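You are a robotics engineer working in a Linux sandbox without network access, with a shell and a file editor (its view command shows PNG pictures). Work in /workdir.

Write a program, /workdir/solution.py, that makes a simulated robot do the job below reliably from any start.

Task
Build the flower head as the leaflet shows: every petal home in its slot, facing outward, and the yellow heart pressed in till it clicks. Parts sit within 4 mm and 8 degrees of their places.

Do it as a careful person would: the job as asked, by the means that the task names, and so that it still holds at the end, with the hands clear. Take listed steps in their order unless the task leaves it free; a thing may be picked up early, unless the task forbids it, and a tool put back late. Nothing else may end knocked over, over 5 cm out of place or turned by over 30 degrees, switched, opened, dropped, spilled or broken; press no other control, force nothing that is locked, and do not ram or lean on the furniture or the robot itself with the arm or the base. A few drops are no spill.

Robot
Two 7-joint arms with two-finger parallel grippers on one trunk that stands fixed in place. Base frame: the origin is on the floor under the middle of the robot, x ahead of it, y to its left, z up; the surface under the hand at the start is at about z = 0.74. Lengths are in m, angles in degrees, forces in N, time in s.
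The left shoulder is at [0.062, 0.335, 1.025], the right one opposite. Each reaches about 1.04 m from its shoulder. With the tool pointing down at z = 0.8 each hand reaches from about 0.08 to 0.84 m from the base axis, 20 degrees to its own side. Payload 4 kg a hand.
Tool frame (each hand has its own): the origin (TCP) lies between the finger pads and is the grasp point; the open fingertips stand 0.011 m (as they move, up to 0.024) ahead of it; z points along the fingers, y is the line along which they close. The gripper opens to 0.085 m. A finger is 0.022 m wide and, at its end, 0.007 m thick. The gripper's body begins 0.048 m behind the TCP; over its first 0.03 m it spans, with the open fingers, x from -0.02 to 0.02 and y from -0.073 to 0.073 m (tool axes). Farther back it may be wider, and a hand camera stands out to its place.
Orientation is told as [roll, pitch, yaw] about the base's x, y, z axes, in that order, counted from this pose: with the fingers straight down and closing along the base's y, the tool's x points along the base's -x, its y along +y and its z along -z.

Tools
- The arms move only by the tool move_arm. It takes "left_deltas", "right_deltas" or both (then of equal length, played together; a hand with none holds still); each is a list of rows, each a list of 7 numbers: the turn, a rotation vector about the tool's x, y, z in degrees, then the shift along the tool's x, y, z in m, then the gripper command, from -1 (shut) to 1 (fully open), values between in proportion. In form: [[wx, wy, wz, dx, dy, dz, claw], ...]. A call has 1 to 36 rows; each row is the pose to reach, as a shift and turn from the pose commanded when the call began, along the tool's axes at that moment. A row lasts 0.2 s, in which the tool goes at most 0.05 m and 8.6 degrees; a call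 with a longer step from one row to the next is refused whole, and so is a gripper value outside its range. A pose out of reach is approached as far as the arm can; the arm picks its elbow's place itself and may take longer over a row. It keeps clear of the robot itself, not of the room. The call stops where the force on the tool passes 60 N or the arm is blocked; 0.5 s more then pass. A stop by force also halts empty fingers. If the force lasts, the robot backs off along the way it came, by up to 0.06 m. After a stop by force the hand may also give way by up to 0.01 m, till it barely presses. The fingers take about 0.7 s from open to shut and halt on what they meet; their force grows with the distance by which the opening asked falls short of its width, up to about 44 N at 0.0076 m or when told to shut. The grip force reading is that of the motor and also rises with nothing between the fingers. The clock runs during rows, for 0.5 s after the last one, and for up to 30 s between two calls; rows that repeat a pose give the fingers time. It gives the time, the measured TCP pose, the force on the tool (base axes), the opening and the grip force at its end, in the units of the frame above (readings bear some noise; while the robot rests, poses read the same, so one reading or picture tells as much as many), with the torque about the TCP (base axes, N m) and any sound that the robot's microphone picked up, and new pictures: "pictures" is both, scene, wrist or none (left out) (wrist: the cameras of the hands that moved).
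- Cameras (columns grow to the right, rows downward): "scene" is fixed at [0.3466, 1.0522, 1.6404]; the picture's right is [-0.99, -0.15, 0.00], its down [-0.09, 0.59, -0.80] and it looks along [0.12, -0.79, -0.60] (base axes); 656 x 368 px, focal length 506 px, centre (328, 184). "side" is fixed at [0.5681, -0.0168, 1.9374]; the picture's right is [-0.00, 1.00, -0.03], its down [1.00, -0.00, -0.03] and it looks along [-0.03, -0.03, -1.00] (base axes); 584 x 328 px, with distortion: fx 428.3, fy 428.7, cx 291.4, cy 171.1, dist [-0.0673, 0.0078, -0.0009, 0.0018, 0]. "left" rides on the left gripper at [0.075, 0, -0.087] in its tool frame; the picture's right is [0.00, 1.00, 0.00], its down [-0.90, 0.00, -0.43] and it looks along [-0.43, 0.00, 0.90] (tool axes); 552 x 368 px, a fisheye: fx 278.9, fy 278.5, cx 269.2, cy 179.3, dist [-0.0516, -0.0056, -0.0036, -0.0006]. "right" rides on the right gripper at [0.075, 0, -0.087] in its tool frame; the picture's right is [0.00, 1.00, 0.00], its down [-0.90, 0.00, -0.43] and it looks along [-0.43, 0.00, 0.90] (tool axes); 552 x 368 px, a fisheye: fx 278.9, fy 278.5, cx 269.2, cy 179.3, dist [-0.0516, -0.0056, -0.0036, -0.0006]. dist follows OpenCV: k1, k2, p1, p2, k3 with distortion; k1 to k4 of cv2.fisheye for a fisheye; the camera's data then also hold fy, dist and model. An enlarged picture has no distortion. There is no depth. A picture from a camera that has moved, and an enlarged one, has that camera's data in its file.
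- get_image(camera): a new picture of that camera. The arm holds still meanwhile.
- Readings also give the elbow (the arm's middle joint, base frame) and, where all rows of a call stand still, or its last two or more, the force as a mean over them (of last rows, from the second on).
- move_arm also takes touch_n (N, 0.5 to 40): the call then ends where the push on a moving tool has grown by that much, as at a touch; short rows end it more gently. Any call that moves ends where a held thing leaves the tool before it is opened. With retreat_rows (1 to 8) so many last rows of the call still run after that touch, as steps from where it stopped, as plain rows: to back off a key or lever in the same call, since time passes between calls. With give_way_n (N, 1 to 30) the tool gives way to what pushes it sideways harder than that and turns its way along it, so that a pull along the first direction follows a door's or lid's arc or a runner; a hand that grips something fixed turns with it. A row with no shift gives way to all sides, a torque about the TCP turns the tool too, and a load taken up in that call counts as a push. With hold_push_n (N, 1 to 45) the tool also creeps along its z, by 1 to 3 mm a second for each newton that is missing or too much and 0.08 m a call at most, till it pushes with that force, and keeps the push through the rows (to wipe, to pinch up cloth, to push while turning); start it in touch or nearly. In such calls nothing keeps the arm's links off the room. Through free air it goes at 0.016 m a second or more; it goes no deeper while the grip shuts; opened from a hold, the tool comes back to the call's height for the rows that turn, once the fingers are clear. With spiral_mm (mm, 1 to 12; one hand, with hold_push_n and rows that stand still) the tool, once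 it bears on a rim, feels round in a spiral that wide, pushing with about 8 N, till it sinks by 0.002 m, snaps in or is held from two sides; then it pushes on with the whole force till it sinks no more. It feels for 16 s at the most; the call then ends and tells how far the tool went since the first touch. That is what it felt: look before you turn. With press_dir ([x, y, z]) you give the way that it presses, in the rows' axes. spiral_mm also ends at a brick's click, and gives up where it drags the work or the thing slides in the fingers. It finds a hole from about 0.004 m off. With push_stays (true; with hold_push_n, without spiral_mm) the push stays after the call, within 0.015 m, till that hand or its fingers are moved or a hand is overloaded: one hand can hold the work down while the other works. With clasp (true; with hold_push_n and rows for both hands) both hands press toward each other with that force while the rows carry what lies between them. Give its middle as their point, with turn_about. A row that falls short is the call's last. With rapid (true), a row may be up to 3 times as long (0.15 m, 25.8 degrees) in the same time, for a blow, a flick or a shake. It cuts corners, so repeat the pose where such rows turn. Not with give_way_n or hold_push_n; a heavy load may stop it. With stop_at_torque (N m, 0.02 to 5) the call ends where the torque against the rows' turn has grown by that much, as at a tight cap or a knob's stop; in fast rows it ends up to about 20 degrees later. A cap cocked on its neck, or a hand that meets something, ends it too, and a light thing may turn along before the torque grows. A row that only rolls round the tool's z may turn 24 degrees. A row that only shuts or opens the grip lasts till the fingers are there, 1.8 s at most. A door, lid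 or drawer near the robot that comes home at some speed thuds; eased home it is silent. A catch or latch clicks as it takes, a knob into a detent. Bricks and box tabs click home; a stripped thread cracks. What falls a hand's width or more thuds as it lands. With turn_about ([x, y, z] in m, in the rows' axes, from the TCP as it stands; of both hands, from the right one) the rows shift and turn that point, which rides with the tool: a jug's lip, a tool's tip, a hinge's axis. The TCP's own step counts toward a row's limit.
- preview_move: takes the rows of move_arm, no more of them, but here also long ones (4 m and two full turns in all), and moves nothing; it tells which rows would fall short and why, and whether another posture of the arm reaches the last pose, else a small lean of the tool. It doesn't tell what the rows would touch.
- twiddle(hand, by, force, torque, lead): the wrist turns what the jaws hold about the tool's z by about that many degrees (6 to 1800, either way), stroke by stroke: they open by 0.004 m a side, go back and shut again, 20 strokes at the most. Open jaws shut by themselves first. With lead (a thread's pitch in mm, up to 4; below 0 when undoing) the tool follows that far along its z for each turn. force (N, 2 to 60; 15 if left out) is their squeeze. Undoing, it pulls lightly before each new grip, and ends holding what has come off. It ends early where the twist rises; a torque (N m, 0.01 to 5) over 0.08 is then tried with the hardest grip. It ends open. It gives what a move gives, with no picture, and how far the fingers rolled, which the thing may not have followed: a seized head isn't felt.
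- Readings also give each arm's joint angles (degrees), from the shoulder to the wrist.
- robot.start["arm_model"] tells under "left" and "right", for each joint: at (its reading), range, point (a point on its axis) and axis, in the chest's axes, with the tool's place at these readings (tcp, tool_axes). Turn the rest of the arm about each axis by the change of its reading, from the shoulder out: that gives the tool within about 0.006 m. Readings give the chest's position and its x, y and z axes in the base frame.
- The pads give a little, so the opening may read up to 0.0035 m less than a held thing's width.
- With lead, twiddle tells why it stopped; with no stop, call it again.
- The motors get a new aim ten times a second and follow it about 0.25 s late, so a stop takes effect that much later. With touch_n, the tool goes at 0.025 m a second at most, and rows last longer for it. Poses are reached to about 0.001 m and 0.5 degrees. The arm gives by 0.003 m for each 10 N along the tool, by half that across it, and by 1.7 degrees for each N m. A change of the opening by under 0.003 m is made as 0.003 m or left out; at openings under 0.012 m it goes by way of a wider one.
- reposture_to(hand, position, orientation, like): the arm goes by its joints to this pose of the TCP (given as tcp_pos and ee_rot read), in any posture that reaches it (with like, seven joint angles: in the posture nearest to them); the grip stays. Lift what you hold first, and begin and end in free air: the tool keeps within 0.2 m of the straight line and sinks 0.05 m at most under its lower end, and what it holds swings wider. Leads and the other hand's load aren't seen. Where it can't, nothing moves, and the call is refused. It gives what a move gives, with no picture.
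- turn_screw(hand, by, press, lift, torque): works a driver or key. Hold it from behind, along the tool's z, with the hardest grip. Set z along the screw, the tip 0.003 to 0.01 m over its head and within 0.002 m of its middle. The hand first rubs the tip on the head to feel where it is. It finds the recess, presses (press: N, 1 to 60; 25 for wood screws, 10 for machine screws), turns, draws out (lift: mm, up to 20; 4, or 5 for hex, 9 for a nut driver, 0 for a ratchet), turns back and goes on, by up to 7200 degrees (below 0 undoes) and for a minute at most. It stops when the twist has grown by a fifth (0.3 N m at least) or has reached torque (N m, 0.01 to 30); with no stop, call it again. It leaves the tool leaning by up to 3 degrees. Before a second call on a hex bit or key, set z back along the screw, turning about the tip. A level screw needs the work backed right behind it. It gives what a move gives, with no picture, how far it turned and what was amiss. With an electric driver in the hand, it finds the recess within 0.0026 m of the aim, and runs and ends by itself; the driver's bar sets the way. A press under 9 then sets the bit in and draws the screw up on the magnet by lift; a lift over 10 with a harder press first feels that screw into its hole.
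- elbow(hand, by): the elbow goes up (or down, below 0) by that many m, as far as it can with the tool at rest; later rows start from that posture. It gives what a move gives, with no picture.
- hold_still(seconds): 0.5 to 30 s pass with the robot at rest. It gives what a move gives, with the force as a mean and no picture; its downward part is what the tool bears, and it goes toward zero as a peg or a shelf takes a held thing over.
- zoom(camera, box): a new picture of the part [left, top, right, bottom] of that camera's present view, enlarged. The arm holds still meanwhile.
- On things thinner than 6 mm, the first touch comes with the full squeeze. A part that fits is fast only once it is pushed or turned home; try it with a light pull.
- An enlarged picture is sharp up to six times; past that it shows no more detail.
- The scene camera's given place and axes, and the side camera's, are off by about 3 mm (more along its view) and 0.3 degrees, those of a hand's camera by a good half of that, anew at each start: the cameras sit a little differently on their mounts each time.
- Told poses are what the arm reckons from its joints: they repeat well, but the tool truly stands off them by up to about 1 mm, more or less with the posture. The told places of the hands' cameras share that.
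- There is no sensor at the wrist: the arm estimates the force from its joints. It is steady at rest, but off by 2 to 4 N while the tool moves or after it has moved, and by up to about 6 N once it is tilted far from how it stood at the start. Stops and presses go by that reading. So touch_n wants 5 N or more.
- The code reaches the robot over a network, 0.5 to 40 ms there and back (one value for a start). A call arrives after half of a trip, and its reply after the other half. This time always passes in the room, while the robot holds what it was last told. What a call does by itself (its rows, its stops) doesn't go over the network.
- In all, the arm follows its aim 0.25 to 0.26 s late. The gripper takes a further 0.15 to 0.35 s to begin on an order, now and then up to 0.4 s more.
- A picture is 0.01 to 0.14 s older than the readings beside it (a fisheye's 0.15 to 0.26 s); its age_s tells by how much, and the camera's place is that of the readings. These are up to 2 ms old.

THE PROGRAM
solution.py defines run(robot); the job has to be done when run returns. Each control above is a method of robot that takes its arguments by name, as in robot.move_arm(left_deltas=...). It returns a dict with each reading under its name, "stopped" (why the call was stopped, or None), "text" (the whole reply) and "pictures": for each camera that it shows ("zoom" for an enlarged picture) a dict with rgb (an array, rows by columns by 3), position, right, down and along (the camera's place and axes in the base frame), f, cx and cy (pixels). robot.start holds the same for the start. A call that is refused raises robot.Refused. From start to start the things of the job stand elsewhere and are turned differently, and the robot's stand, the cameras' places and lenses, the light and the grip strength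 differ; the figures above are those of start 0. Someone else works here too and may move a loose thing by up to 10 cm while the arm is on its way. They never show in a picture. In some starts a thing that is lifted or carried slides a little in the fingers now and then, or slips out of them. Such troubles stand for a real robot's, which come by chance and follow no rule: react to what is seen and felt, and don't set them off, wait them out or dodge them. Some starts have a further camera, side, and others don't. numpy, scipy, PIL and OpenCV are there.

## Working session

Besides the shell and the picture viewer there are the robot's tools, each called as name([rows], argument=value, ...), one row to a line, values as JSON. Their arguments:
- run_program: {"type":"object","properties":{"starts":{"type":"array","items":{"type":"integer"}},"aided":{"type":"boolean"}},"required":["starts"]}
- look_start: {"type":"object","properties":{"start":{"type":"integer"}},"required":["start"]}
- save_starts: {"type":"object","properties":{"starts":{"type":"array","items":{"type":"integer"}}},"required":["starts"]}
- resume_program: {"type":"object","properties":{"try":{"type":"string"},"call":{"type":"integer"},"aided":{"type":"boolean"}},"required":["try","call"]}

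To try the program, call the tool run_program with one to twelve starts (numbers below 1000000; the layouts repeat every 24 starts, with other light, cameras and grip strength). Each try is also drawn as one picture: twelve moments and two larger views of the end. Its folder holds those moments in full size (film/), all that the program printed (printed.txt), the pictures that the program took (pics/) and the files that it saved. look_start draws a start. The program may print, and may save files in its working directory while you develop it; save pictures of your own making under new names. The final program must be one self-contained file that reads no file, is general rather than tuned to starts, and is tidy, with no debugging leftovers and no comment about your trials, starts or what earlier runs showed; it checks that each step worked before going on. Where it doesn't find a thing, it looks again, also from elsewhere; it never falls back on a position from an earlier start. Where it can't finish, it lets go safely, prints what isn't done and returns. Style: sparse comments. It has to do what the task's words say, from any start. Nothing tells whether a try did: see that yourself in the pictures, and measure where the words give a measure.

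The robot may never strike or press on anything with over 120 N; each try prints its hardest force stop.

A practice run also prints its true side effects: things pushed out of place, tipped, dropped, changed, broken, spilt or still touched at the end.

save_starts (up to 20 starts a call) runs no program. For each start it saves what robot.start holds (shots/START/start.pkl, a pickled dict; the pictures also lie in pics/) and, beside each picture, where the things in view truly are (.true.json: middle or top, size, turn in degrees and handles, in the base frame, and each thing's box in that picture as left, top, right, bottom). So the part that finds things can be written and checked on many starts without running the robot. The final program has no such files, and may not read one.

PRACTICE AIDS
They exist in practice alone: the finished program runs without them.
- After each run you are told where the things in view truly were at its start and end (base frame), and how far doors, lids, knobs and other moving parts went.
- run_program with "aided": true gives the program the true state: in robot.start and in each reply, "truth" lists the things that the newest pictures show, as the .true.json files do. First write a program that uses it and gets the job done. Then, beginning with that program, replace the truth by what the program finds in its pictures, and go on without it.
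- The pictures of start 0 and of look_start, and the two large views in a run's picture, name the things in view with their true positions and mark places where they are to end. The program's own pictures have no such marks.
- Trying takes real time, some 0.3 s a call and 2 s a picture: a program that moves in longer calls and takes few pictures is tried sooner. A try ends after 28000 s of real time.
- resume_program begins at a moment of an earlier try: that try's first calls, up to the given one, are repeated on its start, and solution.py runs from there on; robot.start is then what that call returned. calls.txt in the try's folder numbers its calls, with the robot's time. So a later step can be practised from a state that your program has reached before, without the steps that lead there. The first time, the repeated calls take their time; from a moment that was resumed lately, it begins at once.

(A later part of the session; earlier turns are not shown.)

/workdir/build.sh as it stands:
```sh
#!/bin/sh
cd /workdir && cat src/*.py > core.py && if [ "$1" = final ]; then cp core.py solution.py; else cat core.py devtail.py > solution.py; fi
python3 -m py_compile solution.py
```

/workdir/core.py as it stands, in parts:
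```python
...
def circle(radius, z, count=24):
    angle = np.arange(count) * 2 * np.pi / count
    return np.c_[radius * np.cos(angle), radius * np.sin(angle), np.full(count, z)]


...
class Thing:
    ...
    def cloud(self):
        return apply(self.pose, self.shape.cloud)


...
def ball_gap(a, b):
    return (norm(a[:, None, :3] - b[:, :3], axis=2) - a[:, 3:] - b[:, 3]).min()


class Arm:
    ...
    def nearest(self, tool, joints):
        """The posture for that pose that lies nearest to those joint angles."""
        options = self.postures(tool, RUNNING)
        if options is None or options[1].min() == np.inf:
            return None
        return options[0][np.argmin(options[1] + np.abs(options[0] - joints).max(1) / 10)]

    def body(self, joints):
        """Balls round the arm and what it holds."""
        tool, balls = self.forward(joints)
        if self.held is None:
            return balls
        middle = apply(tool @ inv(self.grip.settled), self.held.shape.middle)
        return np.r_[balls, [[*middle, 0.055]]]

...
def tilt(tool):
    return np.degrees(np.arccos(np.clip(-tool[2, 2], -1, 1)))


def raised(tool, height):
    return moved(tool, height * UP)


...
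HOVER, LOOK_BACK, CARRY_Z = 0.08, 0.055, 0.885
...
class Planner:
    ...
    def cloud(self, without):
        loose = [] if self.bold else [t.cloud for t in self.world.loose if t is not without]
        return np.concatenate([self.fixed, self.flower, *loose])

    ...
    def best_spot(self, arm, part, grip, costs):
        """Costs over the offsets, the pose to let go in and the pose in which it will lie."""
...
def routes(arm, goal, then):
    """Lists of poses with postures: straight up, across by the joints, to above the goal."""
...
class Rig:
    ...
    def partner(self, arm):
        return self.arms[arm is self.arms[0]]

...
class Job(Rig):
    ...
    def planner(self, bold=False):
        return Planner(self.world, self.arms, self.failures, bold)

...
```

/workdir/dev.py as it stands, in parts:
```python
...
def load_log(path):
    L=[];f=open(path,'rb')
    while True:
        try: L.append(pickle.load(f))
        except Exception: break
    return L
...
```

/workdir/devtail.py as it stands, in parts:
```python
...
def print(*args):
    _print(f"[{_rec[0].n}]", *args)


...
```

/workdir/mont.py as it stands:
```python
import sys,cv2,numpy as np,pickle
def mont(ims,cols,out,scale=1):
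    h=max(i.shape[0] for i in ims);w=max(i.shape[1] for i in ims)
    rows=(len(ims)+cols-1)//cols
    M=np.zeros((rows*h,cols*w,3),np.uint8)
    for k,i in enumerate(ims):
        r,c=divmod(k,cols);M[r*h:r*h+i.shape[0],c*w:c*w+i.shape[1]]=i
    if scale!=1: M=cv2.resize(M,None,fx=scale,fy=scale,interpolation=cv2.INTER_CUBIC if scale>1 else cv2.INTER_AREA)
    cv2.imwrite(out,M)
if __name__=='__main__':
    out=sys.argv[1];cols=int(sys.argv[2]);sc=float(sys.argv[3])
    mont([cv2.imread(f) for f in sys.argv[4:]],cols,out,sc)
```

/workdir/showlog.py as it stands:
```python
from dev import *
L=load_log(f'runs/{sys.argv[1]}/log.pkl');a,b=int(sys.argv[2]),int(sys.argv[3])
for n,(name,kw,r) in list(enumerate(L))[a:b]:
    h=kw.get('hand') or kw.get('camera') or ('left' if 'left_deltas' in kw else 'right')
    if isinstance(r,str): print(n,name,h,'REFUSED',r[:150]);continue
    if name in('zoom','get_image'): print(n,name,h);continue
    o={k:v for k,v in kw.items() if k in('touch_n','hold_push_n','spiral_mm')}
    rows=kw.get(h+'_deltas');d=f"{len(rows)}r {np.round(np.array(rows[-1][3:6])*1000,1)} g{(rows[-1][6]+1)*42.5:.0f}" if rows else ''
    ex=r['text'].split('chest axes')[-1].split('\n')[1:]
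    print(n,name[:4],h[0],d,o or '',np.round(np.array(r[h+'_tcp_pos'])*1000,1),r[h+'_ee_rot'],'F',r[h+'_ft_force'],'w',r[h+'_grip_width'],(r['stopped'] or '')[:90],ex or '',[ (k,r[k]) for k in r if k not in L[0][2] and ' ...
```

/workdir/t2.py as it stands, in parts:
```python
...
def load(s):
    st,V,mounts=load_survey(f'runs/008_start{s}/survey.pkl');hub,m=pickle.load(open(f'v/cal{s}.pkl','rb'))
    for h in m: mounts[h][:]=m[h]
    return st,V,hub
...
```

```bash
cd /workdir; cat dev.py devtail.py t40.py brief.sh res.sh; cat runs/036_start14/printed.txt | tail -80
```

```text
import os
os.environ['OMP_NUM_THREADS']=os.environ['OPENBLAS_NUM_THREADS']='1'
import glob,pickle,time,sys,types
import numpy as np,cv2
from mont import mont
np.set_printoptions(precision=3,suppress=True,linewidth=170)
src=''.join(open(f).read() for f in sorted(glob.glob('/workdir/src/*.py')))
if open('/workdir/core.py').read()!=src:
    open(f'/workdir/core{os.getpid()}.tmp','w').write(src);os.replace(f'/workdir/core{os.getpid()}.tmp','/workdir/core.py')
from core import *
import core
DOWNP=turn('y',180)
def toolpose(r,h): return shift(*r[h+'_tcp_pos'])@turn('xyz',*r[h+'_ee_rot'])@DOWNP
CAM=shift(0.075,0,-0.087);CAM[:3,:3]=np.array([[0,1,0],[-0.9032,0,-0.4293],[-0.4293,0,0.9032]]).T
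def load_survey(path):
    S=pickle.load(open(path,'rb'));mounts={'left':np.eye(4),'right':np.eye(4)};V={}
    for n,r in S[1:]:
        h=n.split('_')[1];v=View(list(r['pictures'].values())[0],mounts[h]);v.grippers=[(v.told@inv(CAM),0.085)];V[n]=v
    return S[0][1],V,mounts
def overlay(v,things,scale=1,clear=True):
    im=cv2.resize(v.picture['rgb'][...,::-1],None,fx=scale,fy=scale,interpolation=cv2.INTER_CUBIC)
    for t in things:
        for e in t.shape.edges:
            u=(v.project(apply(t.pose,e[:2]))+.5)*scale-.5
            if np.abs(u).max()<3000: cv2.line(im,tuple(map(int,u[0]*16)),tuple(map(int,u[1]*16)),[(255,255,0),(255,0,0),(0,0,0),(255,0,255),(0,255,255),(0,255,255)][t.kind],1,cv2.LINE_AA,4)
    if clear:
        c,_=cv2.findContours(cv2.resize(v.clear,None,fx=scale,fy=scale),cv2.RETR_LIST,cv2.CHAIN_APPROX_NONE);cv2.drawContours(im,c,-1,(0,160,255),1)
    return im
def load_log(path):
    L=[];f=open(path,'rb')
    while True:
        try: L.append(pickle.load(f))
        except Exception: break
    return L
def unpack(r):
    if not isinstance(r,dict) or not r.get('pictures'): return r
    r=dict(r);r['pictures']={k:{**p,'rgb':cv2.imdecode(p['rgb'],1)} for k,p in r['pictures'].items()};return r
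class Diverged(BaseException): pass
class Replay:
    class Refused(Exception): pass
    def __init__(s,run,strict=True,stop=None):
        s.log=load_log(f'/workdir/runs/{run}/log.pkl');s.start=unpack(s.log[0][2]);s.n=0;s.last=s.start;s.stop=stop;s.strict=strict
    def __getattr__(s,name):
        def call(**kw):
            s.n+=1
            if s.n>=len(s.log) or s.n==s.stop: raise Diverged('end')
            n,k,r=s.log[s.n]
            if n!=name: raise Diverged(f'{s.n}: {name} instead of {n}')
            if isinstance(r,str): raise s.Refused(r)
            s.last=unpack(r);return s.last
        return call
class Fake:
    """kinematic stand-in without pictures"""
    class Refused(Exception): pass
    def __init__(s,start):
        s.start=start;s.state=dict(start);s.arms={h:Arm(h,start) for h in('left','right')};s.t=0;s.trace=[]
    def put(s,h,T,q):
        s.state=dict(s.state);s.state[h+'_tcp_pos']=T[:3,3].tolist();s.state[h+'_ee_rot']=Rotation.from_matrix((T@DOWN)[:3,:3]).as_euler('xyz',degrees=True).tolist();s.state[h+'_joint angles']=list(q);s.arms[h].read(s.state);return s.state
    def move_arm(s,**kw):
        h='left' if 'left_deltas' in kw else 'right';r=np.array(kw[h+'_deltas'][-1]);a=s.arms[h]
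        T=a.tool@moved(np.eye(4),r[3:6],np.radians(r[:3]));s.t+=0.5+0.2*len(kw[h+'_deltas']);s.trace.append(('move',h,T[:3,3]));return s.put(h,T,a.nearest(T,a.joints))
    def reposture_to(s,hand,position,orientation,like):
        d=np.abs(np.array(like)-s.arms[hand].joints).max();s.t+=1+d/40;s.trace.append(('repo',hand,np.array(position),np.round(like),round(d)));return s.put(hand,shift(*position)@turn('xyz',*orientation)@DOWN,like)
    def get_image(s,camera): return {'pictures':{camera:s.start['pictures'][camera]}}
    def zoom(s,camera,box): return {'pictures':{'zoom':s.start['pictures'][camera]}}


# ======== development wrapper (not part of the final program)
import pickle, time, traceback, os, sys, types
RESUME = None


def _pack(reply):
    if not isinstance(reply, dict):
        return reply
    out = dict(reply)
    if out.get("pictures"):
        out["pictures"] = {k: {**p, "rgb": cv2.imencode(".png", p["rgb"])[1]} for k, p in out["pictures"].items()}
    return out


class _Recorder:
    def __init__(self, robot):
        self.robot, self.start, self.Refused = robot, robot.start, robot.Refused
        self.file = open("log.pkl", "wb")
        self.n = self.refused = 0
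        pickle.dump(("start", {}, _pack(robot.start)), self.file)

    def __getattr__(self, name):
        def call(**kw):
            self.n += 1
            try:
                reply = getattr(self.robot, name)(**kw)
            except self.Refused as e:
                self.refused += 1
                pickle.dump((name, kw, str(e)), self.file); self.file.flush()
                raise
            pickle.dump((name, kw, _pack(reply)), self.file); self.file.flush()
            return reply
        return call


_core = sys.modules["core"] = types.ModuleType("core")
for _c in (Thing, World, Arm, Grip, Taking):
    _c.__module__ = "core"
    setattr(_core, _c.__name__, _c)
_run, _step, _print = run, Job.step, print
_rec = []


def print(*args):
    _print(f"[{_rec[0].n}]", *args)


def _saving_step(self):
    try:
        return _saving_step2(self)
    except (Setback, Stuck, self.robot.Refused):
        raise
    except Exception:
        _print(traceback.format_exc())
        raise


def _saving_step2(self):
    lenses = [arm.lens for arm in self.arms]
    for arm in self.arms:
        arm.lens = {k: v for k, v in arm.lens.items() if k != "rgb"}
    state = {k: v for k, v in self.__dict__.items() if k != "robot"}
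    with open("states.pkl", "ab") as f:
        pickle.dump((self.robot.n, pickle.dumps(state)), f)
    for arm, lens in zip(self.arms, lenses):
        arm.lens = lens
    return _step(self)


Job.step = _saving_step


def _delta(a, b):
    return (difference(np.eye(4), inv(a) @ b) * np.repeat([1000, 57.3], 3)).round(1)


def _wrap(name, before=None, after=None, cls=Job):
    plain = getattr(cls, name)

    def wrapped(self, *args, **kw):
        note = before and before(self, *args)
        result = plain(self, *args, **kw)
        if after:
            after(self, result, note, *args)
        return result
    setattr(cls, name, wrapped)


_fits = []
_fit, _fit_part = fit, World.fit_part


def fit(*args, **kw):
    _fits[:] = _fits[-3:] + [_fit(*args, **kw)]
    return _fits[-1]


_wrap("fit_part", None, lambda s, r, n, thing, *a: setattr(World, "last", (round(r, 2), thing.pose)), World)
_wrap("survey", None, lambda s, *a: print("found", dict(Counter(t.kind for t in s.world.loose)), [(t.kind, (t.pose[:3, 3] * 1000).round().tolist(), Rotation.from_matrix(t.pose[:3, :3]).as_euler("ZXY", degrees=True).round().tolist()) for t in s.world.loose if not t.sunk]))
_wrap("approach", lambda s, p: print("PICK", p.arm.name, NAMES[p.part.kind], p.part.sunk, p.grip.hold, p.grip.lean, p.grip.skew, round(tilt(p.tool)), p.offset[:3, 3] / MM, round(p.cost, 1), p.direct))
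_wrap("find_hub_again", lambda s, *a: print("hub again"))
_wrap("inspect", lambda s, arm, *a: arm.grip.settled, lambda s, r, was, arm, *a: print("hover", r, round(_fits[-1].support, 2), _fits[-1].count, _delta(inv(was), inv(arm.grip.settled))))
_wrap("look_down", None, lambda s, r, *a: r or print("look_down FAILED"))
_wrap("insert", None, lambda s, r, n, arm, *a: print("in" if r else "NOT IN", difference(s.seat_tool(arm, *a), arm.tool)[:3] / MM))
_wrap("press", None, lambda s, r, n, arm, force: force > PRESS_N and print("press", force, s.clicked))
_wrap("press_from_above", lambda *a: print("FROM ABOVE"))
_wrap("is_home", None, lambda s, r, n, slot, views: (not r or World.last[0] < 0.6 - 0.15 * (slot[0] == HEART) or apart(s.world.seated[slot].pose, World.last[1])[0] > 2 * MM) and print("   home?", r, slot, len(views), World.last[0], _delta(s.world.seated[slot].pose, World.last[1])))
_wrap("lay_down", None, lambda s, *a: print("laid"))


def run(robot):
    np.set_printoptions(precision=1, suppress=True, linewidth=170)
    rec = _Recorder(robot)
    _rec[:] = [rec]
    if os.environ.get("X") or RESUME:
        def init(self, robot):
            with open(f"/workdir/runs/{RESUME[0]}/states.pkl", "rb") as f:
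                while (entry := pickle.load(f))[0] != RESUME[1]:
                    pass
            self.__dict__.update(pickle.loads(entry[1]), robot=robot)
            for arm in self.arms:
                arm.lens["rgb"] = np.zeros((368, 552, 3), np.uint8)
        Job.__init__ = init
    try:
        _run(rec)
    except Exception:
        _print(traceback.format_exc())
    _print("cpu", round(time.process_time()), "calls", rec.n, "refused", rec.refused)
_wrap("follow_up", lambda s, u: print("unexplained", [(p * 1000).round() for p, k in u][:5], "missing", s.world.missing()))
_wrap("look_for", None, lambda s, r, n, arm, guess, kinds: guess.pose[2, 2] == 1 and print("look_for", guess.middle * 1000, r and (r.kind, r.middle * 1000)))
"""inland ways for logged states"""
from dev import *
for run in sys.argv[1:]:
    f=open(f'runs/{run}/states.pkl','rb');S=[]
    while True:
        try:S.append(pickle.load(f))
        except Exception:break
    print(run)
    for (n,s),(m,t) in zip(S,S[1:]):
        s=pickle.loads(s);t=pickle.loads(t)
        for a in t['arms']:
            if a.held is not None and not any(b.held for b in s['arms']):
                p=apply(inv(t['world'].board),apply(a.tool@inv(a.grip.settled),a.held.shape.middle))
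                if p[0]<-0.08:
                    w=s['world'];due=next(k for k in range(4) if w.free_seats(k))
                    P=Planner(w,s['arms'],s['failures']);plan=P.next_plan(due)
                    t0=time.process_time();way=P.way_inland(plan);dt=time.process_time()-t0
                    spot=''
                    if not plan.direct and plan.push is None:
                        spot=(apply(inv(w.board),P.best_spot(plan.arm,plan.part,plan.grip,plan.costs)[2][:3,3])[:2]*1000).round()
                    print(n,plan.part.kind,(apply(inv(w.board),plan.part.middle)[:2]*1000).round(),round(plan.cost,1),(way[3]*1000).round() if len(way)>3 else None,round(dt,2),spot)
#!/bin/sh
for r in "$@"; do echo "== $r"; grep -v -E "hover True (0.9|1.0|0.8|0.7)|True block (-10|0) 0|\] in \[[ -]*[01]\.[0-9 ]* [ -]*[01]\.[0-9 ]* [ -]*0\.[0-9 ]*\]|False (block|head) (-10|0|10|20|30|40) [04] .* True|laid|press 17|press 25 True|False (block|head) [0-9]* [048] .* [0-9]\.[0-9] False" runs/$r/printed.txt | cut -c1-${W:-190}; done
#!/bin/sh
# res.sh run n | res.sh
cd /workdir
if [ -z "$1" ]; then sed -i "s/^RESUME = .*/RESUME = None/" devtail.py; else sed -i "s/^RESUME = .*/RESUME = ('$1', $2)/" devtail.py
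python3 -c "
from dev import *
L=load_log('runs/$1/log.pkl');print('call',$2-sum(isinstance(l[2],str) for l in L[:$2+1]))"; fi
./build.sh
[62] unexplained [] missing []
[62] found {0: 7, 1: 6, 2: 5, 3: 1} [(3, [486.0, 101.0, 758.0], [180.0, 0.0, 83.0]), (0, [531.0, 496.0, 753.0], [-92.0, 0.0, 7.0]), (1, [840.0, -367.0, 751.0], [-51.0, 1.0, 48.0]), (2, [546.0, -179.0, 758.0], [102.0, -0.0, 62.0]), (2, [646.0, -56.0, 758.0], [129.0, -0.0, 62.0]), (0, [831.0, 476.0, 754.0], [159.0, 27.0, 28.0]), (2, [526.0, -61.0, 758.0], [112.0, -0.0, 61.0]), (2, [562.0, -364.0, 756.0], [-43.0, -0.0, 67.0])]
[62] PICK right small petal False block 60 0 2 [9.  0.  7.5] 3.7 False
[93] laid
[93] PICK right small petal False block 60 0 1 [9.  0.  7.5] 4.9 False
[121] laid
[121] PICK left large petal False block -10 0 17 [7.5 0.  1.5] 1.6 True
[139] hover True 0.98 96.0 [-1.3 -0.   1.9  0.6  0.7  0.2]
[144] in [ 0.2  0.2 -0.1]
[148] PICK left large petal False block -10 0 46 [7.5 0.  1.5] 2.8 True
[163] hover True 0.8 97.0 [-0.4 -0.1  1.7  1.1  0.2 -0. ]
[168] in [ 0.2 -0.3  0.1]
[172] PICK left large petal True block -10 0 11 [7.5 0.  1.5] 1.5 True
[190] hover True 1.0 101.0 [ 0.5 -0.   1.7  0.7 -0.1  0.1]
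[195] in [0.2 0.3 0. ]
[199] PICK left large petal True block -10 0 12 [7.5 0.  1.5] 2.5 True
[214] hover True 0.92 77.0 [-1.1 -0.   1.4 -0.3  0.6 -0.2]
[219] in [ 0.2 -0.1 -0.3]
[223] PICK left large petal True block -10 0 11 [7.5 0.  1.5] 1.6 True
[238] hover True 0.97 114.0 [-0.   0.2  1.4 -1.1  0.2  0.6]
[243] in [ 0.2 -0.3 -0.4]
[247] PICK left large petal True block -10 4 12 [7.5 0.  1.5] 2.4 True
[265] hover True 0.95 101.0 [ 0.4 -0.2  0.7 -0.6  1.3  0. ]
[270] in [ 0.1 -0.6  0.2]
[274] PICK left large petal True block 0 4 4 [ 7.5  0.  -1.5] 3.5 True
[292] hover True 0.97 117.0 [ 0.7  0.1  0.4 -0.9  0.8  0.4]
[297] in [ 0.7 -0.4 -0.2]
[312]    home? True (0, 5) 3 0.91 [ 1.5 -0.4 -1.5  0.2  0.2  0.2]
[312] PICK right medium petal True block -10 0 12 [7.5 0.  1.5] 2.1 True
[331] hover True 0.92 78.0 [ 0.1 -0.3  0.8  0.   0.9  0.4]
[336] in [0.3 0.5 0. ]
[340] PICK right medium petal True block -10 0 12 [7.5 0.  1.5] 2.2 True
[357] hover True 0.9 126.0 [ 0.1 -0.   1.2  0.1  0.3  0.6]
[362] in [0.6 0.5 0.2]
[366] PICK right medium petal True block -10 0 12 [7.5 0.  1.5] 2.2 True
[381] hover True 0.96 45.0 [ 0.2 -0.1  0.3  0.3 -4.7 -0.4]
[386] in [ 0.8  0.2 -0.2]
[390] PICK right medium petal True block 0 8 8 [7.5 0.  3. ] 9.1 False
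[420] laid
[420] PICK left medium petal False block 0 0 47 [7.5 0.  0. ] 3.2 True
[440] hover True 1.0 63.0 [ 1.  -0.1  0.9  0.2  0.3 -0.1]
[445] in [ 0.1  0.5 -0.4]
[449] PICK right medium petal True block 10 8 11 [ 6.   0.  -1.5] 6.3 True
[468] hover True 0.9 94.0 [-0.4 -0.   1.  -2.1 -0.7 -0.5]
[473] in [0.2 0.3 0.3]
[477] PICK right medium petal False block 75 0 27 [-1.5  0.   1.5] 8.3 False
[489] Setback: no way for the right hand.
[489] Setback: no way for the right hand.
[489] Setback: no way for the right hand.
[489] Setback: no way for the right hand.
[489] Setback: no way for the right hand.
[489] Setback: no way for the right hand.
[489] Setback: no way for the right hand.
[489] Setback: no way for the right hand.
[489] Setback: no way for the right hand.
[489] Not finished: a medium petal won't go in. Seats still empty: {'large petal': 0, 'medium petal': 1, 'small petal': 5, 'heart': 1}.
cpu 146 calls 497 refused 0
```

```bash
cd /workdir; ls runs/036_start78; cat runs/036_start78/printed.txt | cut -c1-220 | head -150
```

```text
calls.txt
film
film.png
log.pkl
pics
printed.txt
solution.py
states.pkl
[63] unexplained [] missing []
[63] found {0: 7, 1: 6, 2: 5, 3: 1} [(3, [364.0, 264.0, 764.0], [125.0, 0.0, 81.0]), (1, [760.0, -220.0, 750.0], [-98.0, -0.0, 47.0]), (0, [750.0, 377.0, 753.0], [-3.0, 0.0, 32.0]), (2, [351.0, -49.0, 757.0], [128.0, 1.0
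[63] PICK left heart False head 90 0 9 [ 0.  0. -3.] 2.1 False
[73] Setback: the left hand didn't arrive: stopped in row 5 (left hand): the held thing left the tool; the commanded pose is now the measured one.
[74] Setback: a part slipped out of the fingers.
[117] unexplained [] missing [3]
[117] found {0: 7, 1: 6, 2: 5} [(0, [749.0, 377.0, 753.0], [-3.0, 0.0, 33.0]), (2, [452.0, -191.0, 761.0], [179.0, 2.0, 53.0]), (2, [336.0, -288.0, 756.0], [-101.0, -0.0, 68.0]), (1, [759.0, -220.0, 751.0], [-98.0, -1.0,
[117] PICK left large petal False block 40 0 7 [-6.   0.   1.5] 2.7 True
[137] hover True 0.84 106.0 [-1.   0.1  0.2  0.1  0.7  0.2]
[142] in [ 0.  -0.6  0.2]
[146] PICK left large petal True block -10 0 11 [6.  0.  1.5] 2.5 True
[161] hover True 0.96 92.0 [-0.1  0.   1.   0.3  1.4  0.1]
[166] in [ 0.1 -0.4 -0.2]
[170] PICK left large petal True block -10 0 11 [7.5 0.  0. ] 1.9 True
[187] hover True 0.82 111.0 [-2.4  0.  -1.5 -0.2  7.4 -0.3]
[192] in [ 0.2 -0.5 -0.3]
[196] PICK left large petal True block -10 0 12 [6.  0.  1.5] 2.4 True
[213] hover True 0.98 82.0 [0.5 0.  1.5 0.3 0.9 0.5]
[218] in [ 0.3  0.3 -0.1]
[222] PICK left large petal True block -10 0 11 [7.5 0.  1.5] 1.8 True
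[237] hover True 1.0 92.0 [-1.   0.1 -0.1  0.4  4.2  0.2]
[242] in [ 0.1 -0.1 -0.1]
[246] PICK left large petal True block -10 0 12 [6.  0.  1.5] 2.5 True
[263] hover True 0.98 97.0 [ 0.  -0.1  2.1 -0.1  0.6 -0.1]
[268] in [ 0.   0.  -0.3]
[272] PICK left large petal True block -10 0 12 [7.5 0.  1.5] 2.0 True
[289] hover True 0.99 102.0 [-0.   0.  -1.1  0.7  5.6  0.3]
[294] in [ 0.7 -1.  -0.2]
[307] PICK right medium petal True block -10 0 12 [7.5 0.  1.5] 2.1 True
[326] hover True 0.98 59.0 [0.4 0.1 1.1 0.1 0.3 0.1]
[331] in [-0.1 -0.3 -0. ]
[335] PICK right medium petal True block -10 0 12 [7.5 0.  1.5] 2.1 True
[350] hover True 0.85 129.0 [-0.5 -0.   1.1 -0.4  0.1  0.7]
[355] in [0.  0.3 0.2]
[359] PICK right medium petal True block -10 0 12 [7.5 0.  1.5] 2.1 True
[374] hover True 0.88 92.0 [-0.7  0.  -1.6 -0.   2.6  0.4]
[379] in [0.2 0.7 0. ]
[383] PICK right medium petal True block -10 0 12 [7.5 0.  1.5] 2.1 True
[400] hover True 0.93 83.0 [-0.1 -0.   0.5 -1.1  1.1  0.3]
[405] in [-0.2  0.2 -0.2]
[409] PICK right medium petal True block -10 0 12 [7.5 0.  1.5] 2.4 True
[424] hover True 0.84 151.0 [-1.1  0.2 -0.7 -0.6  1.7  0.7]
[429] in [ 0.4  0.6 -0.5]
[433] PICK right medium petal False block 45 4 4 [7.5 0.  7.5] 7.1 False
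[466] laid
[466] PICK left medium petal False block 0 0 47 [7.5 0.  0. ] 3.1 True
[483] hover True 0.91 97.0 [-0.3 -0.1 -0.3  0.4  0.5 -0. ]
[488] in [ 0.9 -0.9 -0.4]
[501] PICK right small petal False block 10 0 58 [6.  0.  1.5] 2.9 True
[521] hover True 0.81 94.0 [ 1.3 -0.   0.5  0.7 -0.2  0.5]
[526] in [ 0.3  0.7 -0.1]
[530] PICK right small petal False block 20 0 48 [6. 0. 0.] 3.8 True
[547] hover True 0.94 104.0 [ 1.2  0.2  0.6  0.  -0.7  0.4]
[552] in [ 0.1  0.6 -0.2]
[556] PICK left small petal True block 0 0 3 [7.5 0.  3. ] 1.6 True
[576] hover True 0.94 35.0 [ 0.5 -0.1 -0.4 -0.  -1.5  0.1]
[581] in [ 0.5 -0.1 -0.6]
[585] PICK right small petal True block 0 0 3 [7.5 0.  3. ] 1.5 True
[604] hover True 0.97 30.0 [-0.2  0.  -0.2  0.  -0.5 -0. ]
[609] in [-0.6  0.8 -0.6]
[613] PICK right small petal False block 45 28 27 [7.5 0.  3. ] 11.9 False
[641] laid
[641] PICK right small petal False block 0 0 62 [7.5 0.  3. ] 2.9 True
[659] hover True 0.77 96.0 [1.1 0.  0.5 0.4 0.5 0.4]
[664] NOT IN [0.1 1.1 4.7]
[672] hover True 0.81 73.0 [ 0.4 -0.  -4.7 -0.  -0.4  0.2]
[677] in [-0.4  1.  -0.1]
[692] Setback: no heart to take.
[735] unexplained [] missing [3]
[735] found {} []
[735] Setback: no heart to take.
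[776] unexplained [] missing [3]
[776] found {} []
[776] Setback: no heart to take.
[818] unexplained [] missing [3]
[818] found {} []
[818] Setback: no heart to take.
[858] unexplained [] missing [3]
[858] found {} []
[858] Not finished: no heart that can be taken is in sight. Seats still empty: {'large petal': 0, 'medium petal': 0, 'small petal': 0, 'heart': 1}.
cpu 240 calls 860 refused 1
```

```bash
cd /workdir; python3 showlog.py 036_start78 62 78 | cut -c1-330; cat pics.py; ls runs/036_start78/pics | head -30
```

```text
62 move l 2r [0. 0. 0.] g85  [425.1  62.4 993.7] [14.4, 13.0, -107.1] F [0.6, -0.7, 0.6] w 0.0851   
63 zoom left
64 repo l   [352.6 280.8 930.5] [0.2, 8.8, -55.4] F [1.3, -0.2, 0.7] w 0.0851   
65 move l 3r [-6.4  0.  41.6] g85  [352.  281.2 888.2] [0.2, 8.9, -55.4] F [0.5, -0.4, 1.6] w 0.0851   
66 move l 4r [-6.7  0.  43.7] g85  [352.3 280.7 843.8] [0.1, 8.7, -55.4] F [-0.3, -0.6, 1.2] w 0.0851   
67 zoom left
68 move l 1r [-0.  0.  0.] g58  [352.4 280.7 843.8] [0.1, 8.7, -55.4] F [-0.4, -0.7, 1.1] w 0.0584   
69 move l 2r [-2.   1.1 14.8] g58  [352.8 281.1 828.5] [0.1, 9.2, -54.9] F [1.2, 0.5, 1.4] w 0.0584   
70 move l 8r [ 0.  0. 40.] g58 {'touch_n': 9} [349.6 286.7 789.3] [0.2, 9.2, -54.9] F [1.3, 0.0, 0.0] w 0.0584   
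71 move l 1r [ 0. -0.  0.] g0  [349.5 286.5 789.5] [-0.2, 9.2, -55.0] F [1.2, -0.4, 0.7] w 0.0422   
72 move l 2r [ 1.3 -0.  -7.9] g0  [349.4 286.8 797. ] [-0.2, 9.2, -55.0] F [0.7, 0.3, 0.5] w 0.0422   
73 move l 14r [ -58.9  106.5 -101.4] g0  [382.7 287.2 817. ] [-0.1, 9.6, -55.1] F [-0.7, -0.1, 1.3] w 0.0287 stopped in row 5 (left hand): the held thing left the tool; the commanded pose is now the  ['stopped in row 5 (left hand): the held thing left the tool; the commanded pose is now the measured one'] [('stopped in row 5 (le
74 move l 3r [  18.8   -0.2 -111.4] g0  [383.1 287.  930. ] [0.0, 9.2, -55.0] F [1.0, -0.3, 2.4] w 0.0  ['heard: thud'] [('heard', 'thud')]
75 repo l   [352.6 268.6 928.2] [-12.9, 16.9, -115.0] F [0.3, 0.0, 0.6] w 0.0   
76 repo l   [ 428.2  187.2 1059.8] [0.0, 35.1, -160.6] F [1.7, 0.3, 1.1] w 0.0   
77 move l 1r [ 0. -0. -0.] g85  [ 428.1  187.2 1059.8] [0.0, 35.1, -160.6] F [1.8, 0.5, 1.2] w 0.0851   
"""pics.py run n,n,n [cols] [scale]"""
from dev import *
L=load_log(f'runs/{sys.argv[1]}/log.pkl');ims=[]
for n in map(int,sys.argv[2].split(',')):
    im=list(unpack(L[n][2])['pictures'].values())[0]['rgb'][...,::-1].copy();cv2.putText(im,str(n),(4,20),0,.7,(255,255,255),2);ims.append(im)
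mont(ims,int(sys.argv[3]) if len(sys.argv)>3 else 3,'v/a.png',float(sys.argv[4]) if len(sys.argv)>4 else 1)
000_left.json
000_left.png
000_right.json
000_right.png
000_scene.json
000_scene.png
000_side.json
000_side.png
007_left.json
007_left.png
011_left.json
011_left.png
015_left.json
015_left.png
018_left.json
018_left.png
022_left.json
022_left.png
026_left.json
026_left.png
033_right.json
033_right.png
037_right.json
037_right.png
041_right.json
041_right.png
045_right.json
045_right.png
049_right.json
049_right.png
```

View /workdir/runs/036_start78/film.png

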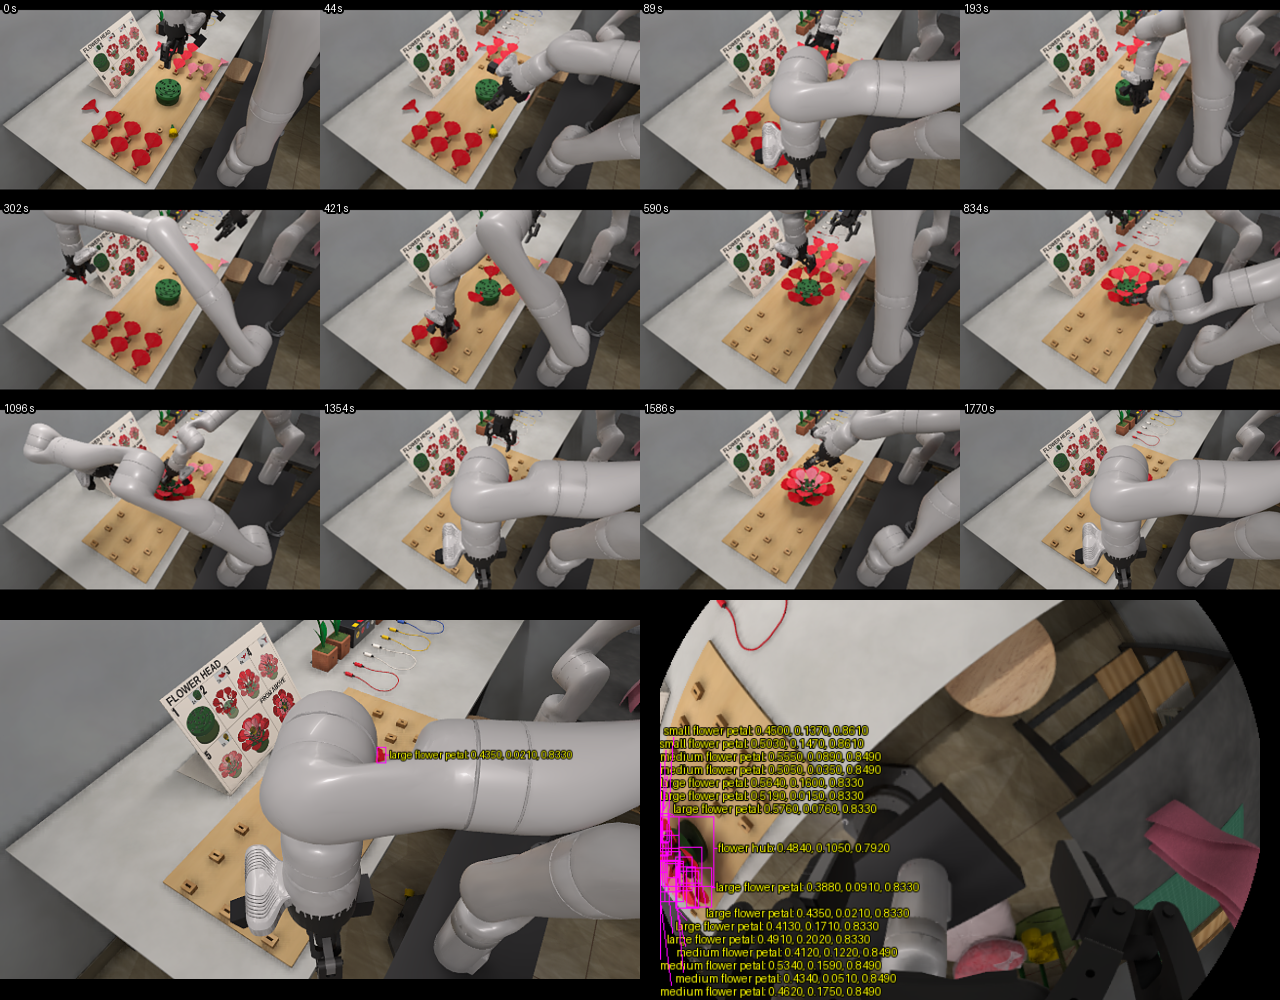

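```bash
cd /workdir; head -12 runs/035_start78/printed.txt | cut -c1-200; cat t38.py; python3 t38.py 2>&1 | cut -c1-260; grep -h "PICK .* heart" runs/03*/printed.txt | awk '{$1="";print}' | sort | uniq -c | sort -rn | head -70
```

```text
"""slips in all runs: where the hand was"""
from dev import *
import re
for f in sorted(glob.glob('runs/*/printed.txt')):
    T=open(f).read().splitlines()
    run=f.split('/')[1]
    hits=[i for i,l in enumerate(T) if 'slipped' in l and l.startswith('[')]
    if not hits or not os.path.exists(f'runs/{run}/log.pkl'): continue
    L=load_log(f'runs/{run}/log.pkl')
    for i in hits:
        n=int(T[i][1:T[i].index(']')])
        if n>=len(L): continue
        name,kw,r=L[n]
        hand=kw.get('hand') or ('left' if 'left_deltas' in kw else 'right')
        pick=[l for l in T[:i] if 'PICK' in l][-1:]
        print(run,n,name,np.round(r[hand+'_tcp_pos'],3),pick and pick[0][:70])
014_start1 486 reposture_to [ 0.592 -0.184  0.945] [474] PICK right medium petal True block 0 0 2 [7.5 0.  0. ] 2.4 True
015_start4 660 move_arm [0.582 0.164 0.87 ] [645] PICK left small petal False block 75 4 28 [-6.  0.  0.] 11.2 Fal
015_start4 975 move_arm [ 0.464 -0.465  0.93 ] [964] PICK right heart False head 20 0 62 [ 0.   0.  -1.5] 4.3 True
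016_start8 74 reposture_to [ 0.638 -0.101  0.927] [60] PICK right medium petal True block 0 0 2 [7.5 0.  3. ] 7.1 False
021_start0 419 reposture_to [ 0.596 -0.051  0.981] [407] PICK right medium petal True block -10 0 12 [7.5 0.  1.5] 2.1 Tr
021_start32 492 move_arm [0.666 0.198 0.928] [481] PICK right medium petal False block 0 0 47 [7.5 0.  0. ] 3.8 Tru
026_start50 543 move_arm [ 0.418 -0.405  0.891] [533] PICK right small petal False block 10 0 57 [7.5 0.  0. ] 5.9 Tru
026_start50 622 move_arm [ 0.295 -0.421  0.889] [611] PICK right small petal False block 90 0 17 [0.  0.  1.5] 6.0 Fal
034_start51 449 reposture_to [ 0.756 -0.24   0.949] [437] PICK right medium petal True block 0 8 8 [7.5 0.  0. ] 4.4 True
034_start58 578 move_arm [ 0.411 -0.342  0.93 ] [567] PICK right small petal False block 90 0 6 [0.  0.  1.5] 4.3 Fals
035_start58 707 move_arm [0.571 0.252 0.93 ] [696] PICK left heart False head 75 0 3 [ 0.  0. -3.] 2.0 False
036_start78 74 move_arm [0.383 0.287 0.93 ] [63] PICK left heart False head 90 0 9 [ 0.  0. -3.] 2.1 False
      3  PICK right heart False head 20 0 61 [ 0. 0. -1.5] 1.6 True
      2  PICK right heart False head 90 0 11 [ 0. 0. -3.] 1.9 False
      2  PICK right heart False head 20 0 61 [ 0. 0. -1.5] 1.7 True
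      2  PICK left heart False head 20 0 61 [ 0. 0. -1.5] 1.7 True
      1  PICK right heart False head 90 0 11 [ 0. 0. -3.] 2.4 False
      1  PICK right heart False head 75 0 6 [ 0. 0. -3.] 2.5 False
      1  PICK right heart False head 75 0 5 [ 0. 0. -3.] 2.5 False
      1  PICK right heart False head 75 0 3 [ 0. 0. -3.] 1.8 False
      1  PICK right heart False head 20 0 61 [ 1.5 0. -1.5] 1.9 True
      1  PICK right heart False head 20 0 61 [ 0. 0. -1.5] 1.9 True
      1  PICK right heart False head 20 0 61 [ 0. 0. -1.5] 1.8 True
      1  PICK right heart False head 20 0 60 [ 1.5 0. -1.5] 1.8 True
      1  PICK left heart True head 15 0 12 [ 0. 0. -1.5] 5.1 False
      1  PICK left heart False head 90 0 9 [ 0. 0. -3.] 2.1 False
      1  PICK left heart False head 90 0 11 [ 0. 0. -3.] 2.2 False
      1  PICK left heart False head 90 0 11 [ 0. 0. -3.] 2.0 False
      1  PICK left heart False head 90 0 10 [ 0. 0. -3.] 2.0 False
      1  PICK left heart False head 75 0 6 [ 0. 0. -3.] 2.6 False
      1  PICK left heart False head 75 0 5 [ 0. 0. -3.] 2.6 False
      1  PICK left heart False head 75 0 5 [ 0. 0. -3.] 2.1 False
      1  PICK left heart False head 75 0 5 [ 0. 0. -3.] 1.8 False
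      1  PICK left heart False head 75 0 4 [ 0. 0. -3.] 2.8 False
      1  PICK left heart False head 75 0 4 [ 0. 0. -3.] 2.2 False
      1  PICK left heart False head 75 0 3 [ 0. 0. -3.] 2.0 False
      1  PICK left heart False head 60 15 24 [ 6. 0. -3.] 7.7 False
      1  PICK left heart False head 60 15 23 [ 7.5 0. -3. ] 7.9 False
      1  PICK left heart False head 30 0 51 [-1.5 0. -3. ] 2.3 True
      1  PICK left heart False head 30 0 50 [-3. 0. -3.] 2.4 True
      1  PICK left heart False head 20 8 58 [ 0. 0. -1.5] 3.3 True
      1  PICK left heart False head 20 8 56 [ 0. 0. -1.5] 3.0 True
      1  PICK left heart False head 20 0 61 [ 0. 0. -1.5] 2.0 True
      1  PICK left heart False head 20 0 61 [ 0. 0. -1.5] 1.8 True
      1  PICK left heart False head 20 0 61 [ 0. 0. -1.5] 1.6 True
      1  PICK left heart False head 20 0 60 [ 0. 0. -3.] 1.9 True
      1  PICK left heart False head 20 0 60 [ 0. 0. -1.5] 2.2 True
      1  PICK left heart False head 20 0 60 [ 0. 0. -1.5] 1.8 True
      1  PICK left heart False head 20 0 59 [ 0. 0. -1.5] 1.9 True
      1  PICK left heart False head 20 0 59 [ 0. 0. -1.5] 1.5 True
      1  PICK left heart False head 120 0 39 [ 3. 0. -3.] 5.1 False
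```

```bash
cd /workdir; python3 pics.py 036_start78 67 1 1.5
```

```text
(no output)
```

View /workdir/v/a.png

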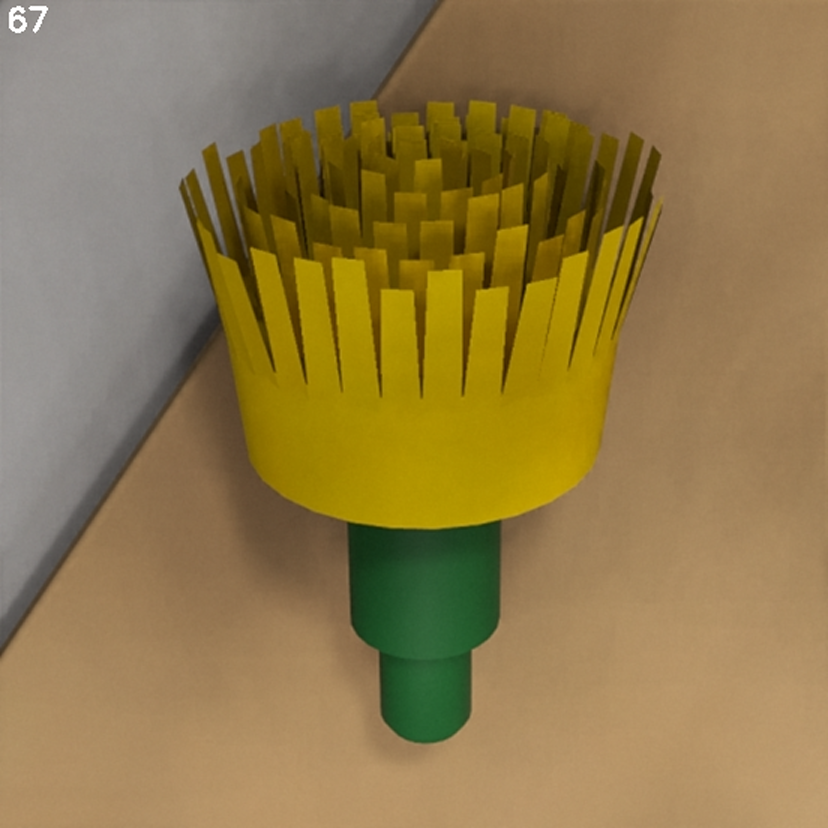

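```bash
cd /workdir; cat > t43.py <<'E'
from dev import *
def states(run):
    f=open(f'runs/{run}/states.pkl','rb');S=[]
    while True:
        try:S.append(pickle.load(f))
        except Exception:break
    return S
def job_at(run,n,k=0):
    s=[pickle.loads(s) for m,s in states(run) if m==n][k]
    j=Job.__new__(Job);j.__dict__.update(s);return j
if __name__=='__main__':
    j=job_at('036_start14',489);arm=j.arms[1];part=arm.held;w=j.world
    print(arm.aim[:3,3],tilt(arm.aim),arm.joints,j.arms[0].aim[:3,3], 'board',w.board[:3,3],'leaflet',w.leaflet[:3,3])
    _,pose,rest=j.planner().best_spot(arm,part,arm.grip,np.zeros(1))
    tool=pose@arm.grip.settled;goal=raised(tool,HOVER);print(goal[:3,3],tilt(goal))
    obstacles=j.obstacles();partner=j.partner(arm);avoid=partner.body(partner.joints)
    for route in routes(arm,goal,(tool,)):
        postures=np.array([q for _,q in route]);ahead=[arm.nearest(p,postures[-1]) for p in (goal,tool)]
        postures=np.r_[postures,ahead[:1]]
        way=np.array([arm.body(q) for a,b in zip(postures,postures[1:]) for q in np.linspace(a,b,int(np.abs(b-a).max()/4)+2)])
        d,i=obstacles.query(way[...,:3]);room=d-way[...,3]
        needed=np.clip(room[[0,-1]].min(0)-0.003,-0.01,0.012)
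        k=np.unravel_index((room-needed).argmin(),room.shape)
        print([p[:3,3].round(3).tolist() for p,_ in route],np.round(postures[[0,-1]]),'gap',round(ball_gap(np.concatenate(way),avoid),3),'worst',k,len(way),round(room[k],3),round(needed[k[1]],3),obstacles.data[i[k]])
    print(w.clutter[norm(w.clutter[:,:2]-arm.aim[:2,3],axis=1)<0.25].shape)
E
python3 t43.py
```

```text
[ 0.838 -0.367  0.885] 28.052975871444506 [  7.8  64.4   6.7  34.4  18.4  66.5 118.3] [0.25 0.56 1.08] board [0.643 0.048 0.749] leaflet [0.856 0.036 0.74 ]
[ 0.741 -0.08   0.915] 11.999999999999988
[[0.838, -0.367, 0.93], [0.741, -0.08, 0.93]] [[  8.  63.   8.  29.  17.  73. 121.]
 [ 22.  57.   0.  40.   5.  72. -23.]] gap 0.559 worst (np.int64(0), np.int64(17)) 39 -0.052 -0.01 [ 0.87  -0.41   0.907]
[[0.838, -0.367, 0.98], [0.741, -0.08, 1.0]] [[  6.  64.   0.  17.  23.  83. 123.]
 [ 22.  57.   0.  40.   5.  72. -23.]] gap 0.559 worst (np.int64(5), np.int64(17)) 44 -0.031 -0.01 [ 0.85  -0.38   0.931]
[[0.838, -0.367, 0.98], [0.741, -0.08, 1.02]] [[  6.  64.   0.  17.  23.  83. 123.]
 [ 22.  57.   0.  40.   5.  72. -23.]] gap 0.559 worst (np.int64(5), np.int64(17)) 46 -0.029 -0.01 [ 0.85  -0.38   0.931]
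[[0.838, -0.367, 0.98], [0.741, -0.08, 1.02]] [[  6.  64.   0.  17.  23.  83. 123.]
 [ 22.  57.   0.  40.   5.  72. -23.]] gap 0.559 worst (np.int64(5), np.int64(17)) 46 -0.029 -0.01 [ 0.85  -0.38   0.931]
[[0.838, -0.367, 0.93], [0.707, -0.338, 0.96], [0.638, -0.137, 0.96], [0.741, -0.08, 0.93]] [[  8.  63.   8.  29.  17.  73. 121.]
 [ 22.  57.   0.  40.   5.  72. -23.]] gap 0.559 worst (np.int64(0), np.int64(17)) 57 -0.052 -0.01 [ 0.87  -0.41   0.907]
[[0.838, -0.367, 0.98], [0.707, -0.338, 1.03], [0.638, -0.137, 1.03], [0.741, -0.08, 1.0]] [[  6.  64.   0.  17.  23.  83. 123.]
 [ 22.  57.   0.  40.   5.  72. -23.]] gap 0.559 worst (np.int64(0), np.int64(17)) 65 -0.027 -0.01 [ 0.86  -0.41   0.931]
[[0.838, -0.367, 0.98], [0.707, -0.338, 1.09], [0.638, -0.137, 1.09], [0.741, -0.08, 1.02]] [[  6.  64.   0.  17.  23.  83. 123.]
 [ 22.  57.   0.  40.   5.  72. -23.]] gap 0.559 worst (np.int64(0), np.int64(17)) 66 -0.027 -0.01 [ 0.86  -0.41   0.931]
[[0.838, -0.367, 0.98], [0.707, -0.338, 1.15], [0.638, -0.137, 1.15], [0.741, -0.08, 1.02]] [[  6.  64.   0.  17.  23.  83. 123.]
 [ 22.  57.   0.  40.   5.  72. -23.]] gap 0.548 worst (np.int64(0), np.int64(17)) 60 -0.027 -0.01 [ 0.86  -0.41   0.931]
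[[0.838, -0.367, 0.93], [0.4, -0.27, 0.96], [0.4, -0.27, 0.96], [0.741, -0.08, 0.93]] [[  8.  63.   8.  29.  17.  73. 121.]
 [ 22.  57.   0.  40.   5.  72. -23.]] gap 0.498 worst (np.int64(0), np.int64(17)) 75 -0.052 -0.01 [ 0.87  -0.41   0.907]
[[0.838, -0.367, 0.98], [0.4, -0.27, 1.03], [0.4, -0.27, 1.03], [0.741, -0.08, 1.0]] [[  6.  64.   0.  17.  23.  83. 123.]
 [ 22.  57.   0.  40.   5.  72. -23.]] gap 0.455 worst (np.int64(1), np.int64(17)) 99 -0.039 -0.01 [ 0.86  -0.41   0.931]
[[0.838, -0.367, 0.98], [0.4, -0.27, 1.09], [0.4, -0.27, 1.09], [0.741, -0.08, 1.02]] [[  6.  64.   0.  17.  23.  83. 123.]
 [ 22.  57.   0.  40.   5.  72. -23.]] gap 0.481 worst (np.int64(0), np.int64(17)) 98 -0.027 -0.01 [ 0.86  -0.41   0.931]
[[0.838, -0.367, 0.98], [0.4, -0.27, 1.15], [0.4, -0.27, 1.15], [0.741, -0.08, 1.02]] [[  6.  64.   0.  17.  23.  83. 123.]
 [ 22.  57.   0.  40.   5.  72. -23.]] gap 0.482 worst (np.int64(0), np.int64(17)) 90 -0.027 -0.01 [ 0.86  -0.41   0.931]
(1013, 3)
```

```bash
cd /workdir; cat > t44.py <<'E'
from t43 import *
j=job_at('036_start14',489);w=j.world;c=w.clutter
im=np.zeros((480,300,3),np.uint8)
for p in c[np.argsort(c[:,2])]:
    cv2.circle(im,(int((p[0]-0.15)*300),int((0.75-p[1])*300)),2,(int(255-(p[2]-.77)*900),80,int((p[2]-.77)*900)),-1)
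for t in w.things:
    for p in t.cloud[::5]: im[int((0.75-p[1])*300),int((p[0]-0.15)*300)]=(0,255,0)
cv2.circle(im,(int((0.838-0.15)*300),int((0.75+0.367)*300)),4,(255,255,255),1)
cv2.imwrite('v/b.png',cv2.resize(im,None,fx=2,fy=2,interpolation=0))
L=load_log('runs/036_start14/log.pkl');print([i for i,l in enumerate(L[:70]) if isinstance(l[2],dict) and l[2].get('pictures')])
print([i for i,l in enumerate(L) if i>470 and isinstance(l[2],dict) and l[2].get('pictures')])
E
python3 t44.py; python3 pics.py 036_start14 36,40,44,48 2 1
```

```text
[0, 5, 8, 11, 14, 18, 21, 26, 29, 32, 35, 38, 41, 44, 47, 50, 56, 59, 62, 67]
[477, 481]Traceback (most recent call last):
  File "/workdir/pics.py", line 5, in <module>
    im=list(unpack(L[n][2])['pictures'].values())[0]['rgb'][...,::-1].copy();cv2.putText(im,str(n),(4,20),0,.7,(255,255,255),2);ims.append(im)
       ~~~~~~~~~~~~~~~~~~~~~~~~~~~~~~~~~~~~~~~~~~^^^
IndexError: list index out of range
```

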